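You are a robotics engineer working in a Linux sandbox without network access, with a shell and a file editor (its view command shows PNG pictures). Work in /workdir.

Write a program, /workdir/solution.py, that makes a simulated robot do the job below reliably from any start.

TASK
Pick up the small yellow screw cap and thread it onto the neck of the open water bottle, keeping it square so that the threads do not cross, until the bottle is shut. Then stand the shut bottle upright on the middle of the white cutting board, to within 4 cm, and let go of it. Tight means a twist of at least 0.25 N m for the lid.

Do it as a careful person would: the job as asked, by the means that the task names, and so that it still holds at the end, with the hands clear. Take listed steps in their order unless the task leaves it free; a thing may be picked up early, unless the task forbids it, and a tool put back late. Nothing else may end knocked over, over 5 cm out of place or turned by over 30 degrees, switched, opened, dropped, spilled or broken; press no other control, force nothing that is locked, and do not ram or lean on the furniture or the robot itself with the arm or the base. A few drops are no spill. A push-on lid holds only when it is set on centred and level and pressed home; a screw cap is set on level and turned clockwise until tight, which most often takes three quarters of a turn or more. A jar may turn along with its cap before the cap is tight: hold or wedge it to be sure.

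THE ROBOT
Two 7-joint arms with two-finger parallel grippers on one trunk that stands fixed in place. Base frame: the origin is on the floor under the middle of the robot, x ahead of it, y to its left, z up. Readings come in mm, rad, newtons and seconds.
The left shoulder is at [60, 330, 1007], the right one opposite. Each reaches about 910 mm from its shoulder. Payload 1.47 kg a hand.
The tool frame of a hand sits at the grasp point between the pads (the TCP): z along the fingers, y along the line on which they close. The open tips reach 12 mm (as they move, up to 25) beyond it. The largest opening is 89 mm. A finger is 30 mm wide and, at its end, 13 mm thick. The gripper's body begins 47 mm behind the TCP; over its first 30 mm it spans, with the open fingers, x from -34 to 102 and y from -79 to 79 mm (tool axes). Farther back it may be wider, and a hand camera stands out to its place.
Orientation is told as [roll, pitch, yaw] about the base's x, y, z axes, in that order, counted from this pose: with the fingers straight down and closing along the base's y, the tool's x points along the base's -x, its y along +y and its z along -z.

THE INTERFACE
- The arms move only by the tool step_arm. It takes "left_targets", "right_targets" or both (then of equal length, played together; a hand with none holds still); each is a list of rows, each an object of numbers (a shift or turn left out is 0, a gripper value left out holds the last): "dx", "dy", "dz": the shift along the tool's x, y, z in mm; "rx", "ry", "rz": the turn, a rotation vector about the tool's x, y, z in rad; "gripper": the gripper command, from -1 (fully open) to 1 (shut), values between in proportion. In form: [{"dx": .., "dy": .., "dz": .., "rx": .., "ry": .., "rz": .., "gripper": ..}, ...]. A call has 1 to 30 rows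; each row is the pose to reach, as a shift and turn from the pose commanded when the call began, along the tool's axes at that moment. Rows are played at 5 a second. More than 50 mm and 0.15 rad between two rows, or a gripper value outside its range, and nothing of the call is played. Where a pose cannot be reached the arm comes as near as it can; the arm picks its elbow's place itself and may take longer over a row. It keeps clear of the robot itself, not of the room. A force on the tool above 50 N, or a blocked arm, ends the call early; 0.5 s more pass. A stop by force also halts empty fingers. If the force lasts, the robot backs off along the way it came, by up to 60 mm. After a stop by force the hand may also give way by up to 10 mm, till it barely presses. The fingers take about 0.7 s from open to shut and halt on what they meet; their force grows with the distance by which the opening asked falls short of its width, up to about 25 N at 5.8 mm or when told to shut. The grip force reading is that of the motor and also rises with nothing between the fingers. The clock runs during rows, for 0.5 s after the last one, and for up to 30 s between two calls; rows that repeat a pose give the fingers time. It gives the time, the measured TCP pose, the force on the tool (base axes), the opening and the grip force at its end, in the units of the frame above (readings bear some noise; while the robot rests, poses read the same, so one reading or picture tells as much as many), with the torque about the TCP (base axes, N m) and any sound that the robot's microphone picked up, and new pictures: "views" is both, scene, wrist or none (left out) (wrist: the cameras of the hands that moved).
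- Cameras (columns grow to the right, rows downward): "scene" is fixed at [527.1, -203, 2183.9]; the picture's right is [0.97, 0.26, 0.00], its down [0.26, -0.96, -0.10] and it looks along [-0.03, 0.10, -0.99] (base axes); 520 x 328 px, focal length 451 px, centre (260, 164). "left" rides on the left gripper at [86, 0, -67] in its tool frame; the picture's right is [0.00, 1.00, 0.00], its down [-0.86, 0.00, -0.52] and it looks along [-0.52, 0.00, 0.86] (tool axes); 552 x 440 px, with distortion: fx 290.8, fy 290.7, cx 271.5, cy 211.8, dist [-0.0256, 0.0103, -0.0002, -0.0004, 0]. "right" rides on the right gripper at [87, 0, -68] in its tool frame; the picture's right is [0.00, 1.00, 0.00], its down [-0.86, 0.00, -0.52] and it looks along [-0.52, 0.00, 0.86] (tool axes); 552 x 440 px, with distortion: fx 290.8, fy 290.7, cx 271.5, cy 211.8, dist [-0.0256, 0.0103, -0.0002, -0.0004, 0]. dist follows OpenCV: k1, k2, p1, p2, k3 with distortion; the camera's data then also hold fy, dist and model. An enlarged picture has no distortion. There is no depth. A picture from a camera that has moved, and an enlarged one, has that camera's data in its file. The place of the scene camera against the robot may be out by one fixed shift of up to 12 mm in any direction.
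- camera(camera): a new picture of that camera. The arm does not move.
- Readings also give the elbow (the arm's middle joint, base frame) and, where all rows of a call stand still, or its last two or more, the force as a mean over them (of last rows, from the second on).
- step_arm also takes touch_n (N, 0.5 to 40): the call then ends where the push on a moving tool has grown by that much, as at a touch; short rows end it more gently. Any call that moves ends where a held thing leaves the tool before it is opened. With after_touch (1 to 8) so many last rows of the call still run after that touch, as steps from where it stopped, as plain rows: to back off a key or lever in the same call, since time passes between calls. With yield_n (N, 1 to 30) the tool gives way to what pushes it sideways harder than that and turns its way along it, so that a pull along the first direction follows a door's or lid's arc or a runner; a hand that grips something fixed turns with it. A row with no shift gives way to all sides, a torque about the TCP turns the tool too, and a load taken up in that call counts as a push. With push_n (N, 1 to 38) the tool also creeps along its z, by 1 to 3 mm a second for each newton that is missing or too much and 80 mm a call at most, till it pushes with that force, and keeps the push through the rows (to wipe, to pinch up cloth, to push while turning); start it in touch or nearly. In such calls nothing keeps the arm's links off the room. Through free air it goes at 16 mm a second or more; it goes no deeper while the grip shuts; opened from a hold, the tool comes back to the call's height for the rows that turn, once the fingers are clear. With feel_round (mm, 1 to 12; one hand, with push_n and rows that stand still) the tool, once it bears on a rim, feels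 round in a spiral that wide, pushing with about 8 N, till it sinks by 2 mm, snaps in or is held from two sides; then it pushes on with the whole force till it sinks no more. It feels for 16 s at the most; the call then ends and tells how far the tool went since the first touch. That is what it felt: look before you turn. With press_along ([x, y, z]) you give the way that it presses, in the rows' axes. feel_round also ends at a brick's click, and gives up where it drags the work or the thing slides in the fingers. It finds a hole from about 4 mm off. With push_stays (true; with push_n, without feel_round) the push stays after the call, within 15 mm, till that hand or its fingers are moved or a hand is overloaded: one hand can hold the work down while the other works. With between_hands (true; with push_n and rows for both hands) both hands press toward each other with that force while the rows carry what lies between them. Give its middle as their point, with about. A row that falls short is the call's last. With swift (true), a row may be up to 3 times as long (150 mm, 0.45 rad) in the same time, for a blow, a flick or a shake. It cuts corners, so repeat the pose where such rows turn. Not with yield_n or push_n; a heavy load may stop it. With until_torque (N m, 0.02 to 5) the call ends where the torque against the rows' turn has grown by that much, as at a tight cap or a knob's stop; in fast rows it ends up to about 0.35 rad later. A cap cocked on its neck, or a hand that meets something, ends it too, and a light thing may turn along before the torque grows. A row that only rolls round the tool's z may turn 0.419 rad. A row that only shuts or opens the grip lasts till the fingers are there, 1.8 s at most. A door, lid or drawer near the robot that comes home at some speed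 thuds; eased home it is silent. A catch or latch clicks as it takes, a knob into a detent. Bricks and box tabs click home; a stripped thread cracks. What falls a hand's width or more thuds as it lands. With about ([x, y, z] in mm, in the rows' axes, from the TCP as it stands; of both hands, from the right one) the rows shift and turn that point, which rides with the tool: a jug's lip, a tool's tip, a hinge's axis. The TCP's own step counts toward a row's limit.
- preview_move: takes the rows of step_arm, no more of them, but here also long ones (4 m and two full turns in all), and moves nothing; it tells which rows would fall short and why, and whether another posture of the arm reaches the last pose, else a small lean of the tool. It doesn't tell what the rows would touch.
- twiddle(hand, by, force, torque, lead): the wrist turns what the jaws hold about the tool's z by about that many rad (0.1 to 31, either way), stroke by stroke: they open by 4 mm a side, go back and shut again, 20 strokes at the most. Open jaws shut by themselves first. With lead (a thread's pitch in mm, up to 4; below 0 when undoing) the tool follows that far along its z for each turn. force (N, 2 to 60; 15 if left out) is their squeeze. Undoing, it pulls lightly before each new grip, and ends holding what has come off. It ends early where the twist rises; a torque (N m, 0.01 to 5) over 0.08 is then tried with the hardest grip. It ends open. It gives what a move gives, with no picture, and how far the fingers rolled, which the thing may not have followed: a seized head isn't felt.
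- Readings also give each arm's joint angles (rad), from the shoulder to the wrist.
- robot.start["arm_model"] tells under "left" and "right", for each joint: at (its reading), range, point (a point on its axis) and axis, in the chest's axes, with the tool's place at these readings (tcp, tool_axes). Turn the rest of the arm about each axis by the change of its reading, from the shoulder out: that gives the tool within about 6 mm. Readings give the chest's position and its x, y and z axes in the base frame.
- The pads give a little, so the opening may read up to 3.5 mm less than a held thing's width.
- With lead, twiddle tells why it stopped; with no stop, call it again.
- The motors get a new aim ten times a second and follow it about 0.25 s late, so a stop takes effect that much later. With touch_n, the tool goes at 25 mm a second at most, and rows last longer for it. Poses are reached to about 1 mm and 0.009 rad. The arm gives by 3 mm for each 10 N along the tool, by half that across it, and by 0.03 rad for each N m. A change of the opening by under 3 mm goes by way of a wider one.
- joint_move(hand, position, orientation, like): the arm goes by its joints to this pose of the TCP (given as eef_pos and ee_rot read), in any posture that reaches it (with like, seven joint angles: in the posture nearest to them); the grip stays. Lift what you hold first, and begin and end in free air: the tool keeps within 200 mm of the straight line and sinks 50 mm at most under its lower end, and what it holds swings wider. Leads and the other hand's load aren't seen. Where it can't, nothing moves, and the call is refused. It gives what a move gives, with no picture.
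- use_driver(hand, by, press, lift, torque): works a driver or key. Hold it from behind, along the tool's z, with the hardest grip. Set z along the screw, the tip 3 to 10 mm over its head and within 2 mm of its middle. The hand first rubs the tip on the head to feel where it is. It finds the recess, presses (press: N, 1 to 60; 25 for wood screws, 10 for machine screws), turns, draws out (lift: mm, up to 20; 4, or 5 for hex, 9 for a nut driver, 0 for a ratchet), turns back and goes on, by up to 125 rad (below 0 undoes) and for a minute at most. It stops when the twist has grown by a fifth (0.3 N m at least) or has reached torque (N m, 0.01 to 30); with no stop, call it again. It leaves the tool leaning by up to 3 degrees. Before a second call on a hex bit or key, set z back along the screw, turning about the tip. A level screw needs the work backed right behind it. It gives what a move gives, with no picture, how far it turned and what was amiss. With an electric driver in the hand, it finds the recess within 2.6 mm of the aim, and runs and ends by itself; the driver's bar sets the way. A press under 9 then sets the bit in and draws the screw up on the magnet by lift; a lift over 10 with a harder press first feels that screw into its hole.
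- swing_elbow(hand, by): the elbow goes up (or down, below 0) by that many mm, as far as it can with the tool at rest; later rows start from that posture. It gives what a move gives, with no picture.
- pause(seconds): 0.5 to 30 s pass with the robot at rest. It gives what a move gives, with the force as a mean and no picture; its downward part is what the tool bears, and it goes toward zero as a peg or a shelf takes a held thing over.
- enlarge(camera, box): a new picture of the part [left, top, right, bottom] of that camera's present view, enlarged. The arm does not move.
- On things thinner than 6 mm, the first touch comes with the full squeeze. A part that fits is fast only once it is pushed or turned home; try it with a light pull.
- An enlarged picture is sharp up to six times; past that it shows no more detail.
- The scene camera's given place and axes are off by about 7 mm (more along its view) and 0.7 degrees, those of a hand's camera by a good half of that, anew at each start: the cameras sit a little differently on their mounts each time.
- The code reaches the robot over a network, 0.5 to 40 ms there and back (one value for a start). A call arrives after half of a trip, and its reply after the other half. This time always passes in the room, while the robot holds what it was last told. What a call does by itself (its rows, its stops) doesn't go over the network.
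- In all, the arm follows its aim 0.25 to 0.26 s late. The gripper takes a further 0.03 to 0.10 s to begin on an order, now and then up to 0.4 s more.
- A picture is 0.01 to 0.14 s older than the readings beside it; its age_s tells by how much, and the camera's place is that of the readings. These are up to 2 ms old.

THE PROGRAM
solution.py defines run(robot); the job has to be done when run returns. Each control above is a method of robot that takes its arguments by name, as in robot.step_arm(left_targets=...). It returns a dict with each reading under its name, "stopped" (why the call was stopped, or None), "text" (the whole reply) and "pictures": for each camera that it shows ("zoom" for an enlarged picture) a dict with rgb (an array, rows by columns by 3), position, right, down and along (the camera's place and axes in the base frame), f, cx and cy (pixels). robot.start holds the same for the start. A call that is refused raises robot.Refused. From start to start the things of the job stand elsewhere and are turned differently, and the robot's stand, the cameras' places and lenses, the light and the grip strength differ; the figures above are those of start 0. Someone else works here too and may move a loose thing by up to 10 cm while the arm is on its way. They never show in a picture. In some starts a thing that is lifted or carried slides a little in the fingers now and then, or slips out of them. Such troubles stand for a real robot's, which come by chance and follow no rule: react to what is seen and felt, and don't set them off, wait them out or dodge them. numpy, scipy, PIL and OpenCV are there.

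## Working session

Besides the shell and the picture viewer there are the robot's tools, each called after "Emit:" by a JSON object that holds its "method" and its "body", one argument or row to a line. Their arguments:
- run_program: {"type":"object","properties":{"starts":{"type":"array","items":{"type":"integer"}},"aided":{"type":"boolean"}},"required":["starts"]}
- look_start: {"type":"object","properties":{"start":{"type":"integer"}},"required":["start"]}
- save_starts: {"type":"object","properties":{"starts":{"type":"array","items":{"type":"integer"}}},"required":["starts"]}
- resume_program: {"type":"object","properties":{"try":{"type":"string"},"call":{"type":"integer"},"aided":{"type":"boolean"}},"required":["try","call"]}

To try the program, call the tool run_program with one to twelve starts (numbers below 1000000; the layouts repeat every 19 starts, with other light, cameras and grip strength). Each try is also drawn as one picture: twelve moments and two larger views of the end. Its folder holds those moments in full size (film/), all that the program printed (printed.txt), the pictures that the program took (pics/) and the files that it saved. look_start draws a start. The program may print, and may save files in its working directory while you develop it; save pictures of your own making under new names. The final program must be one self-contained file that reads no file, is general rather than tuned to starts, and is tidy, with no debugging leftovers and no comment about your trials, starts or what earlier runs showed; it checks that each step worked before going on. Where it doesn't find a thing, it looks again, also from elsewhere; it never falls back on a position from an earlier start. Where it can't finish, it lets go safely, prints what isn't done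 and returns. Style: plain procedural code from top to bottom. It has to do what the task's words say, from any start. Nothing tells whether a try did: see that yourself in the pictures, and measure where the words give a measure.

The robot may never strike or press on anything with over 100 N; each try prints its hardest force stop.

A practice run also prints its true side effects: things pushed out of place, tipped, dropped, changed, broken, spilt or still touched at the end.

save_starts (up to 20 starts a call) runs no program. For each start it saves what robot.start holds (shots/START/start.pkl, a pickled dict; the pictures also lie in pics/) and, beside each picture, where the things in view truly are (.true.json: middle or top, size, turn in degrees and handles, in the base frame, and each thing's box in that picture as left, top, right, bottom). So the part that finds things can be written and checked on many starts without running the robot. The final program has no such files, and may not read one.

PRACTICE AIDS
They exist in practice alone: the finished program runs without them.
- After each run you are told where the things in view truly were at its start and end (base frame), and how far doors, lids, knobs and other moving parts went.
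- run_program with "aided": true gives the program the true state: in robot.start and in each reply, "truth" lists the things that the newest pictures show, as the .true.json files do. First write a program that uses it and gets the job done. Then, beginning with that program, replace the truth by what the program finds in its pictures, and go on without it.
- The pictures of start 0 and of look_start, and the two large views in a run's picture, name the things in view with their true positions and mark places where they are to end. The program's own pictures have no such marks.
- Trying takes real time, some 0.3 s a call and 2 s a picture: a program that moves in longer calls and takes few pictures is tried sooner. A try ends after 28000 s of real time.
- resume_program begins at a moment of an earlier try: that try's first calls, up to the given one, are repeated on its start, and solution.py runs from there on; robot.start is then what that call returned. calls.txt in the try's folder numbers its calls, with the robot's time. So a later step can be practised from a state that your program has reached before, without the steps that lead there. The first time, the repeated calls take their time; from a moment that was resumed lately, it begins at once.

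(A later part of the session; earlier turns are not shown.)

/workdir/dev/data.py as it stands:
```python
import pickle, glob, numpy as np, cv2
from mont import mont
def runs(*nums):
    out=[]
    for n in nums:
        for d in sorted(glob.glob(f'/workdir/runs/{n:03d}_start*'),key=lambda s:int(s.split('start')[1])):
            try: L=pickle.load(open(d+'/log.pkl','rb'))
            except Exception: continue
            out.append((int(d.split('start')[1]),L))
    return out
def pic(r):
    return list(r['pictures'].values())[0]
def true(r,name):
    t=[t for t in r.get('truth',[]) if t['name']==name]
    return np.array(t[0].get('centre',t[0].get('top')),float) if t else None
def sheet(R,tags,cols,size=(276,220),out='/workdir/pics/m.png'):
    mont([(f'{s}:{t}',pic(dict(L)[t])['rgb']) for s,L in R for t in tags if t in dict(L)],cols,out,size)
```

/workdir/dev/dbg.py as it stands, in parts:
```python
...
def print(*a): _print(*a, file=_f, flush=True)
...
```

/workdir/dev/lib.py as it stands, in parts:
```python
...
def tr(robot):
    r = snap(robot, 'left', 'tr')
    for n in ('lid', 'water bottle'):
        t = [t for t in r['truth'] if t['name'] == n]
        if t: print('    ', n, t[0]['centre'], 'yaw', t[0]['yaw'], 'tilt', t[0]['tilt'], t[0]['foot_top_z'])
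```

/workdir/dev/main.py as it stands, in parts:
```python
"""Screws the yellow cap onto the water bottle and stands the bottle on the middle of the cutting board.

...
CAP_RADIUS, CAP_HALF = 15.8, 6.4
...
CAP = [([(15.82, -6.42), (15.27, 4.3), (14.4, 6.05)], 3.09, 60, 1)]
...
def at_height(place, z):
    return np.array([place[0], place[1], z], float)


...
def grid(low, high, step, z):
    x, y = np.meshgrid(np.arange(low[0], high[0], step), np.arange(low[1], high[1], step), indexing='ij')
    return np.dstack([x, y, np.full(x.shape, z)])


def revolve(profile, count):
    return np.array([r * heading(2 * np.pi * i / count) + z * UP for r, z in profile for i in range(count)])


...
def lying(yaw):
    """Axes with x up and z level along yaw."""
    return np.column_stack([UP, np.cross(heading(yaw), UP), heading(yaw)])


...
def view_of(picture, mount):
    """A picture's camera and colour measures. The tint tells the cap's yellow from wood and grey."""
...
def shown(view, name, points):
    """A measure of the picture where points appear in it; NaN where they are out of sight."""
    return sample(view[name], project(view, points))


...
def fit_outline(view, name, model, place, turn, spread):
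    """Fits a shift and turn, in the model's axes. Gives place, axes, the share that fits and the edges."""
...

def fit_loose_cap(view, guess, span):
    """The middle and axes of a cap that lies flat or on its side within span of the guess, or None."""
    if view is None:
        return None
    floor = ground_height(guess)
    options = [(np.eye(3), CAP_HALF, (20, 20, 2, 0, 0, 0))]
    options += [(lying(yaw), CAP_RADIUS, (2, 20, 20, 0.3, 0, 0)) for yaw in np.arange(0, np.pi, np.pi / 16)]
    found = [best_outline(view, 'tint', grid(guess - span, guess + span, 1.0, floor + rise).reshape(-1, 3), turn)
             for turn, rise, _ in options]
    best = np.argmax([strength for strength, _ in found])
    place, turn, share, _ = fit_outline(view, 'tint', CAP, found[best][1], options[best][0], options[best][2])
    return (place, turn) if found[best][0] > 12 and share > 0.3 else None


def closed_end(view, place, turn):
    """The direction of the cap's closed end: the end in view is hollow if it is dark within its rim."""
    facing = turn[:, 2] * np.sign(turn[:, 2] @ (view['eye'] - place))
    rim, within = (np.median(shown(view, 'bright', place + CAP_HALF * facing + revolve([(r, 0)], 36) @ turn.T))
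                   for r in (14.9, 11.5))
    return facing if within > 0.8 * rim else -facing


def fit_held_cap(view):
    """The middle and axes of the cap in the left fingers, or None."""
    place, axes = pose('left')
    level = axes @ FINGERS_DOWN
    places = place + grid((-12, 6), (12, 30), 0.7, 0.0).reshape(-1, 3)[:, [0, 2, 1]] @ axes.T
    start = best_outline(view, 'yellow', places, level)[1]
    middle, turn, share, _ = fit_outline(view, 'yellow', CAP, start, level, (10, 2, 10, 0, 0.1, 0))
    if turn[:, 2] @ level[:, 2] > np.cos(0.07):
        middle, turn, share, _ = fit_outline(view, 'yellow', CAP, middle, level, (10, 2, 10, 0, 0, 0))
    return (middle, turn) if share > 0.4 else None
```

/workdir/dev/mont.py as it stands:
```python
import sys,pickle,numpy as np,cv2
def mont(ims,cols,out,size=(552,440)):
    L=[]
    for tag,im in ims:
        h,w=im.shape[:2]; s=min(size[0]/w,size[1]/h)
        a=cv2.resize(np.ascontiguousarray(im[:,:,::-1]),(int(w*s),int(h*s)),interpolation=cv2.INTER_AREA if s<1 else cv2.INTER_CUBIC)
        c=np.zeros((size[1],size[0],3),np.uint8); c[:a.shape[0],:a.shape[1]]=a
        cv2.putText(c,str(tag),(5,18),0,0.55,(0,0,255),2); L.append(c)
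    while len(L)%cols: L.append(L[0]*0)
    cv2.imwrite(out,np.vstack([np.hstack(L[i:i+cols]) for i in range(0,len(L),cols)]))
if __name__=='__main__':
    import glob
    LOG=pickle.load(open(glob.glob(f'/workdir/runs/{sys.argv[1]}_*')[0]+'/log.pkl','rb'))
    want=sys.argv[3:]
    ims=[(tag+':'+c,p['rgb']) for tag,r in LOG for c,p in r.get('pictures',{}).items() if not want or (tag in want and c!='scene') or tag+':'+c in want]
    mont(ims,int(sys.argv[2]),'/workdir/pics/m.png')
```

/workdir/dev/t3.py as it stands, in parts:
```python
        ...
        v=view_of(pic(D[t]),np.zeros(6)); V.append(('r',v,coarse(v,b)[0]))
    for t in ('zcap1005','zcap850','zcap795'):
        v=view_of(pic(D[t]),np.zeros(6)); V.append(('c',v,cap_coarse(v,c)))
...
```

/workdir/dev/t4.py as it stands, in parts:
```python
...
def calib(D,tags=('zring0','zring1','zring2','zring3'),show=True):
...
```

```bash
cd /workdir/dev; python - <<'E'
s=open('main.py').read()
a=s.index('def fit_loose_cap'); b=s.index('def closed_end')
s=s[:a]+'''def fit_loose_cap(view, guess):
    """The middle and axes of a cap that lies flat or on its side near the guess, or None."""
    if view is None:
        return None
    points = grid(guess - 45, guess + 45, 0.5, guess[2])
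    tint = cv2.GaussianBlur(np.nan_to_num(shown(view, 'tint', points)), (0, 0), 1.0)
    low, high = np.percentile(tint, [30, 98])
    labels, count = ndimage.label(ndimage.binary_fill_holes(tint > low + max(0.45 * (high - low), 12)))
    for blob in (points[labels == label] for label in range(1, count + 1)):
        if not 1200 < len(blob) < 4600:
            continue
        variances, directions = np.linalg.eigh(np.cov(blob[:, :2].T))
        narrow, wide = 4 * np.sqrt(variances)
        if not 27 < wide < 42:
            continue
        if narrow > 0.85 * wide:
            turn, rise, spread = np.eye(3), CAP_HALF, (20, 20, 0, 0, 0, 0)
        else:
            turn, rise, spread = lying(np.arctan2(*directions[::-1, 0])), CAP_RADIUS, (0, 20, 20, 0.3, 0, 0)
        ray = blob.mean(0) - view['eye']
        start = view['eye'] + ray * (ground_height(blob.mean(0)) + rise - view['eye'][2]) / ray[2]
        place, turn, share, _ = fit_outline(view, 'tint', CAP, start, turn, spread)
        if share > 0.25:
            return place, turn
    return None


'''+s[b:]
open('main.py','w').write(s)
E
cat > o1.py <<'E'
import sys; sys.path.insert(0,'.')
from data import *
import main as M, time, warnings
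from main import *
np.set_printoptions(precision=1,suppress=True,linewidth=200)
import t4
M.ground_height=lambda g: FLOOR
fo=M.fit_outline
def spy(*a):
    global SH; r=fo(*a); SH=r[2]; return r
M.fit_outline=spy
def rep(tag,v,c,floor,want):
    global FLOOR,SH; FLOOR=floor; t=time.time(); SH=0
    r=fit_loose_cap(v,at_height(c+[5,-6,0],floor+10))
    if r is None: print(tag,want,None,SH); return
    place,turn=r
    facing = turn[:, 2] * np.sign(turn[:, 2] @ (v['eye'] - place))
    rim, within = (np.median(shown(v, 'bright', place + CAP_HALF * facing + revolve([(r, 0)], 36) @ turn.T)) for r in (14.9, 11.5))
    print(tag,want,'%.2f'%SH,place-c,facing,'ratio %.2f'%(within/rim))
for s,L in runs(17):
    mount=t4.calib(dict(L))[0]
    for t,r in L:
        if t[-3:] in('_z1','_z2') and true(r,'lid') is not None:
            T=[x for x in r['truth'] if x['name']=='lid'][0]
            rep(f'{s}{t}',view_of(pic(r),mount),true(r,'lid'),751 if T['foot_top_z'][0]>747 else 741,T['tilt'])
for s,L in runs(16)[:8]:
    D=dict(L); mount=t4.calib(D)[0]
    for t in ('zcap1005','zcap795'):
        if t in D and true(D[t],'lid') is not None: rep(f'{s}{t}',view_of(pic(D[t]),mount),true(D[t],'lid'),741,0)
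    rep(f'{s}FALSE',view_of(pic(D['zring0']),mount),np.r_[true(D['zring0'],'water bottle')[:2]+[60,25],748],741,0)
E
python o1.py
```

```text
0side_mat_z1 90 0.48 [-0.59  0.13 -1.2 ] [ 0.31 -0.95 -0.  ] ratio 1.36
0side_mat_z2 90 0.50 [-0.78 -1.66 -1.2 ] [-0.32  0.95 -0.  ] ratio 1.00
0side_wood_z1 89 0.47 [-0.23 -1.03  0.8 ] [ 0.34 -0.94 -0.  ] ratio 0.93
0side_wood_z2 89 0.40 [-1.41 -1.61  0.8 ] [-0.34  0.94 -0.  ] ratio 0.97
0side_board_z1 180 0.42 [-1.97  2.34 -0.6 ] [-0.  0.  1.] ratio 1.49
0side_board_z2 180 0.32 [-2.29 -0.82 -0.6 ] [-0. -0.  1.] ratio 0.69
0down_mat_z1 180 0.33 [-2.12  2.47 -0.6 ] [-0.  0.  1.] ratio 1.31
0down_mat_z2 180 0.40 [-2.12 -1.21 -0.6 ] [-0. -0.  1.] ratio 0.61
0down_wood_z1 180 0.53 [-1.91  1.18  1.4 ] [-0.  0.  1.] ratio 0.78
0down_wood_z2 180 0.60 [-2.21 -1.34  1.4 ] [-0. -0.  1.] ratio 0.75
0down_board_z1 180 0.50 [-1.7   1.99 -0.6 ] [-0.  0.  1.] ratio 1.30
0down_board_z2 180 0.48 [-1.93 -1.59 -0.6 ] [-0. -0.  1.] ratio 0.71
0side2_mat_z1 180 0.52 [-1.93  1.61 -0.6 ] [0. 0. 1.] ratio 1.54
0side2_mat_z2 180 0.35 [-2.25 -1.89 -0.6 ] [-0. -0.  1.] ratio 0.71
0up_mat_z1 180 0.45 [-1.96  1.6  -0.6 ] [-0.  0.  1.] ratio 1.22
0up_mat_z2 180 0.47 [-2.18 -1.64 -0.6 ] [-0. -0.  1.] ratio 0.69
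0up_wood_z1 180 0.52 [-1.47  1.24  1.4 ] [-0.  0.  1.] ratio 0.68
0up_wood_z2 180 0.52 [-1.78 -1.13  1.4 ] [-0. -0.  1.] ratio 0.71
0up_board_z1 180 0.58 [-1.1   1.96 -0.6 ] [-0.  0.  1.] ratio 0.58
0up_board_z2 180 0.35 [-2.22 -0.25 -0.6 ] [-0. -0.  1.] ratio 0.68
13side_mat_z1 90 0.45 [-0.54 -1.53 -1.2 ] [ 0.29 -0.96 -0.  ] ratio 1.56
13side_mat_z2 90 0.57 [ 0.37 -1.97 -1.2 ] [-0.3   0.95 -0.  ] ratio 1.14
13side_wood_z1 90 0.52 [ 1.45 -1.54  0.8 ] [ 0.33 -0.94 -0.  ] ratio 1.06
13side_wood_z2 90 0.40 [ 1.74 -1.62  0.8 ] [-0.34  0.94 -0.  ] ratio 1.01
13side_board_z1 90 0.48 [ 1.45  0.15 -1.2 ] [ 0.35 -0.94 -0.  ] ratio 0.75
13side_board_z2 90 0.37 [ 1.63 -2.8  -1.2 ] [-0.39  0.92 -0.  ] ratio 1.01
13down_wood_z1 180 0.35 [-1.73  1.59 -0.6 ] [-0.  0.  1.] ratio 1.44
13down_wood_z2 180 0.38 [ 0.14 -1.04 -0.6 ] [-0. -0.  1.] ratio 0.48
13down_board_z1 180 0.63 [-1.16  0.06 -1.6 ] [-0.  0.  1.] ratio 0.46
13down_board_z2 180 0.42 [ 0.04 -4.42 -1.6 ] [ 0. -0.  1.] ratio 0.73
13side2_mat_z1 89 0.57 [ 0.3  -0.66 -1.2 ] [ 0.32 -0.95  0.  ] ratio 2.72
13side2_mat_z2 89 0.88 [ 1.09 -0.97 -1.2 ] [-0.32  0.95  0.  ] ratio 1.05
13up_mat_z1 0 0.45 [-0.53 -0.04 -0.6 ] [-0.  0.  1.] ratio 1.33
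13up_mat_z2 0 0.48 [ 0.87 -0.36 -0.6 ] [-0. -0.  1.] ratio 1.35
13up_wood_z1 0 0.98 [ 0.06 -0.32  1.4 ] [-0. -0.  1.] ratio 1.41
13up_wood_z2 0 0.97 [ 1.09 -0.12  1.4 ] [-0.  0.  1.] ratio 1.44
13up_board_z1 0 0.68 [-0.33 -0.42 -1.6 ] [ 0. -0.  1.] ratio 1.18
13up_board_z2 0 0.93 [ 0.89 -1.2  -1.6 ] [-0.  0.  1.] ratio 1.18
3zcap1005 0 0.85 [ 0.99 -0.26 -0.6 ] [0. 0. 1.] ratio 1.27
3zcap795 0 0.37 [-3.92 -3.5   8.8 ] [-0.52  0.85  0.  ] ratio 1.10
3FALSE 0 None 0
4zcap1005 0 0.72 [ 0.19  0.34 -0.6 ] [0. 0. 1.] ratio 1.43
4zcap795 0 0.53 [-4.75 -3.74  8.8 ] [-0.42  0.91  0.  ] ratio 1.13
4FALSE 0 None 0
5zcap1005 0 0.45 [-0.26 -1.01 -0.6 ] [0. 0. 1.] ratio 1.35
5zcap795 0 0.50 [-5.17 -4.97  8.8 ] [ 0.34 -0.94  0.  ] ratio 1.25
5FALSE 0 None 0
6zcap1005 0 0.98 [-0.17 -0.65 -0.6 ] [0. 0. 1.] ratio 1.34
6zcap795 0 0.60 [-5.61 -4.12  8.8 ] [-0.39  0.92  0.  ] ratio 1.18
6FALSE 0 None 0
7zcap1005 0 1.00 [ 1.23  0.02 -0.6 ] [0. 0. 1.] ratio 1.39
7zcap795 0 0.70 [-4.86 -4.99  8.8 ] [-0.41  0.91  0.  ] ratio 1.30
7FALSE 0 None 0
8zcap1005 0 0.98 [-0.9  -1.58 -0.6 ] [-0.  0.  1.] ratio 1.33
8zcap795 0 0.40 [-5.43 -4.46  8.8 ] [-0.48  0.88 -0.  ] ratio 1.16
8FALSE 0 None 0
9zcap1005 0 0.80 [-0.88  0.   -0.6 ] [0. 0. 1.] ratio 1.30
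9zcap795 0 0.50 [-4.7  -3.19  8.8 ] [-0.49  0.87  0.  ] ratio 1.15
9FALSE 0 None 0
10zcap1005 0 0.98 [-0.2  -0.37 -0.6 ] [0. 0. 1.] ratio 1.36
10zcap795 0 0.63 [-4.69 -4.29  8.8 ] [-0.39  0.92 -0.  ] ratio 1.05
10FALSE 0 0.27 [35.89  8.36  8.8 ] [-0.91 -0.41  0.  ] ratio 1.33
```

```bash
cd /workdir/dev; python - <<'E'
s=open('main.py').read()
a=s.index('def fit_loose_cap'); b=s.index('def fit_held_cap')
s=s[:a]+'''def cap_patch(view, guess):
    """A yellow patch of the cap's size, at the height of the guess: its middle, width and narrow way, or None."""
    if view is None:
        return None
    points = grid(guess - 45, guess + 45, 0.5, guess[2])
    tint = cv2.GaussianBlur(np.nan_to_num(shown(view, 'tint', points)), (0, 0), 1.0)
    low, high = np.percentile(tint, [30, 98])
    labels, count = ndimage.label(ndimage.binary_fill_holes(tint > low + max(0.45 * (high - low), 12)))
    for label in range(1, count + 1):
        patch = points[labels == label]
        if len(patch) > 1000 and np.nanmedian(shown(view, 'chroma', patch)) > 0.5:
            variances, directions = np.linalg.eigh(np.cov(patch[:, :2].T))
            narrow, wide = 4 * np.sqrt(variances)
            if 28 < wide < 46 and len(patch) / 4 > 0.7 * narrow * wide:
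                return patch.mean(0), narrow, np.arctan2(*directions[::-1, 0])
    return None


def closed_end(view, place, turn):
    """The direction of the cap's closed end, which is evenly bright where the hollow end is not."""
    facing = turn[:, 2] * np.sign(turn[:, 2] @ (view['eye'] - place))
    face = place + CAP_HALF * facing + revolve([(r, 0) for r in range(4, 13)], 24) @ turn.T
    dark, light = np.nanpercentile(shown(view, 'bright', face), [10, 90])
    return facing if dark > 0.75 * light else -facing


'''+s[b:]
open('main.py','w').write(s)
E
cat > o1.py <<'E'
import sys; sys.path.insert(0,'.')
from data import *
import main as M, time, warnings
from main import *
np.set_printoptions(precision=1,suppress=True,linewidth=200)
import t4
def rep(tag,v,c,floor,want):
    r=cap_patch(v,at_height(c+[5,-6,0],c[2]))
    if r is None: print(tag,want,None); return
    place,narrow,yaw=r; turn=np.eye(3) if narrow>27.5 else lying(yaw)
    facing = turn[:, 2] * np.sign(turn[:, 2] @ (v['eye'] - place))
    face = place + CAP_HALF * facing + revolve([(r, 0) for r in range(4, 13)], 24) @ turn.T
    dark, light = np.nanpercentile(shown(v, 'bright', face), [10, 90])
    print(tag,want,'%.1f'%narrow,(place-c)[:2],facing,'ratio %.2f'%(dark/light))
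for s,L in runs(17):
    mount=t4.calib(dict(L))[0]
    for t,r in L:
        if t[-3:] in('_z1','_z2') and true(r,'lid') is not None:
            T=[x for x in r['truth'] if x['name']=='lid'][0]
            rep(f'{s}{t}',view_of(pic(r),mount),true(r,'lid'),751 if T['foot_top_z'][0]>747 else 741,T['tilt'])
for s,L in runs(16)[:8]:
    D=dict(L); mount=t4.calib(D)[0]
    for t in ('zcap1005','zcap795'):
        if t in D and true(D[t],'lid') is not None: rep(f'{s}{t}',view_of(pic(D[t]),mount),true(D[t],'lid'),741,0)
    rep(f'{s}FALSE',view_of(pic(D['zring0']),mount),np.r_[true(D['zring0'],'water bottle')[:2]+[60,25],748],741,0)
E
python o1.py | paste - - | column -t -s$'\t'
```

```text
bash: column: command not found
```

```bash
cd /workdir/dev; python o1.py | tr -s ' ' | paste - - 
```

```text
0side_mat_z1 90 21.4 [-0.44 1.23] [ 0.28 -0.96 0. ] ratio 0.64	0side_mat_z2 90 19.5 [-0.66 -0.87] [-0.38 0.92 -0. ] ratio 0.66
0side_wood_z1 89 20.1 [-1.33 0.78] [ 0.28 -0.96 0. ] ratio 0.59	0side_wood_z2 89 19.5 [-1.59 -1.43] [-0.38 0.92 -0. ] ratio 0.83
0side_board_z1 180 32.3 [-1.62 1.84] [0. 0. 1.] ratio 0.46	0side_board_z2 180 32.6 [-2.09 -0.61] [0. 0. 1.] ratio 0.49
0down_mat_z1 180 32.4 [-1.72 1.97] [0. 0. 1.] ratio 0.46	0down_mat_z2 180 32.5 [-2.01 -1.07] [0. 0. 1.] ratio 0.47
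0down_wood_z1 180 32.5 [-2.05 1.33] [0. 0. 1.] ratio 0.47	0down_wood_z2 180 32.6 [-2.25 -1.62] [0. 0. 1.] ratio 0.47
0down_board_z1 180 32.5 [-1.38 1.51] [0. 0. 1.] ratio 0.46	0down_board_z2 180 32.7 [-1.71 -1.29] [0. 0. 1.] ratio 0.50
0side2_mat_z1 180 32.4 [-1.67 1.12] [0. 0. 1.] ratio 0.43	0side2_mat_z2 180 32.8 [-1.98 -1.61] [0. 0. 1.] ratio 0.50
0up_mat_z1 180 32.5 [-1.72 1.09] [0. 0. 1.] ratio 0.46	0up_mat_z2 180 32.7 [-1.95 -1.4 ] [0. 0. 1.] ratio 0.48
0up_wood_z1 180 32.5 [-1.63 1.5 ] [0. 0. 1.] ratio 0.47	0up_wood_z2 180 32.6 [-1.78 -1.43] [0. 0. 1.] ratio 0.47
0up_board_z1 180 32.6 [-1.02 1.5 ] [0. 0. 1.] ratio 0.46	0up_board_z2 180 32.7 [-1.9 -0.01] [0. 0. 1.] ratio 0.44
13side_mat_z1 90 20.7 [-0.49 -0.18] [ 0.28 -0.96 0. ] ratio 0.66	13side_mat_z2 90 19.2 [ 0.64 -1.2 ] [-0.37 0.93 -0. ] ratio 0.60
13side_wood_z1 90 19.8 [-0.01 0.19] [ 0.29 -0.96 0. ] ratio 0.63	13side_wood_z2 90 18.5 [ 1.66 -1.63] [-0.38 0.92 -0. ] ratio 0.71
13side_board_z1 90 16.0 [-0.2 0.01] [ 0.31 -0.95 0. ] ratio 0.56	13side_board_z2 90 15.8 [ 1.3 -2.82] [-0.35 0.94 -0. ] ratio 0.85
13down_wood_z1 180 32.8 [-1.47 0.94] [0. 0. 1.] ratio 0.45	13down_wood_z2 180 32.9 [ 0.08 -1.1 ] [0. 0. 1.] ratio 0.43
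13down_board_z1 180 32.4 [-0.93 -0.24] [0. 0. 1.] ratio 0.51	13down_board_z2 180 32.6 [ 0.58 -2.32] [0. 0. 1.] ratio 0.45
13side2_mat_z1 89 21.8 [-0.02 0.15] [ 0.28 -0.96 0. ] ratio 0.74	13side2_mat_z2 89 17.8 [ 1.22 -1.25] [-0.37 0.93 -0. ] ratio 0.46
13up_mat_z1 0 31.6 [-0.31 -0.11] [0. 0. 1.] ratio 0.98	13up_mat_z2 0 31.7 [ 0.93 -0.23] [0. 0. 1.] ratio 0.96
13up_wood_z1 0 31.5 [-0.11 -0.17] [0. 0. 1.] ratio 0.97	13up_wood_z2 0 31.6 [ 1.01 -0.37] [0. 0. 1.] ratio 0.94
13up_board_z1 0 30.6 [-0.56 -0.37] [0. 0. 1.] ratio 0.97	13up_board_z2 0 30.5 [ 0.69 -1.96] [0. 0. 1.] ratio 0.98
3zcap1005 0 None	3zcap795 0 32.6 [ 1.68 -0.02] [0. 0. 1.] ratio 0.82
3FALSE 0 None	4zcap1005 0 None
4zcap795 0 32.2 [-0.21 -0.1 ] [0. 0. 1.] ratio 0.80	4FALSE 0 None
5zcap1005 0 None	5zcap795 0 32.6 [-0.43 -0.53] [0. 0. 1.] ratio 0.76
5FALSE 0 None	6zcap1005 0 31.1 [-0.55 -0.76] [0. 0. 1.] ratio 0.96
6zcap795 0 32.5 [-0.29 -0.21] [0. 0. 1.] ratio 0.80	6FALSE 0 None
7zcap1005 0 31.1 [ 0.87 -0.16] [0. 0. 1.] ratio 0.94	7zcap795 0 32.2 [ 0.26 -0.86] [0. 0. 1.] ratio 0.75
7FALSE 0 None	8zcap1005 0 30.6 [-1.2 -1.74] [0. 0. 1.] ratio 0.91
8zcap795 0 32.1 [-0.82 -0.4 ] [0. 0. 1.] ratio 0.75	8FALSE 0 None
9zcap1005 0 31.2 [-1.17 -0.08] [0. 0. 1.] ratio 0.94	9zcap795 0 33.1 [1.14 0.33] [0. 0. 1.] ratio 0.83
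9FALSE 0 None	10zcap1005 0 30.7 [-0.58 -0.54] [0. 0. 1.] ratio 0.96
10zcap795 0 32.2 [ 0.12 -0.85] [0. 0. 1.] ratio 0.81	10FALSE 0 19.3 [41.23 11.05] [-0.99 -0.17 0. ] ratio 0.21
```

```bash
cd /workdir/dev; cat > o2.py <<'E'
from data import *
from main import *
import t4
ims=[]
for s,L in runs(16)[:4]:
    D=dict(L); mount=t4.calib(D)[0]; v=view_of(pic(D['zcap1005']),mount); g=true(D['zcap1005'],'lid')
    points = grid(g - 45, g + 45, 0.5, g[2])
    tint = cv2.GaussianBlur(np.nan_to_num(shown(v, 'tint', points)), (0, 0), 1.0); print(np.percentile(tint,[5,30,70,85,98]))
    ims+=[(s,pic(D['zcap1005'])['rgb']),(s,np.dstack([np.clip(tint*2.5+50,0,255).astype(np.uint8)]*3))]
mont(ims,4,'/workdir/pics/m.png',(300,240))
E
python o2.py
```

```text
[-0.47  2.61 10.15 12.56 98.17]
[-2.13  1.31  8.27 10.93 76.28]
[ 0.    7.87 15.36 18.05 78.31]
[ 0.   13.56 20.11 22.68 77.26]
```

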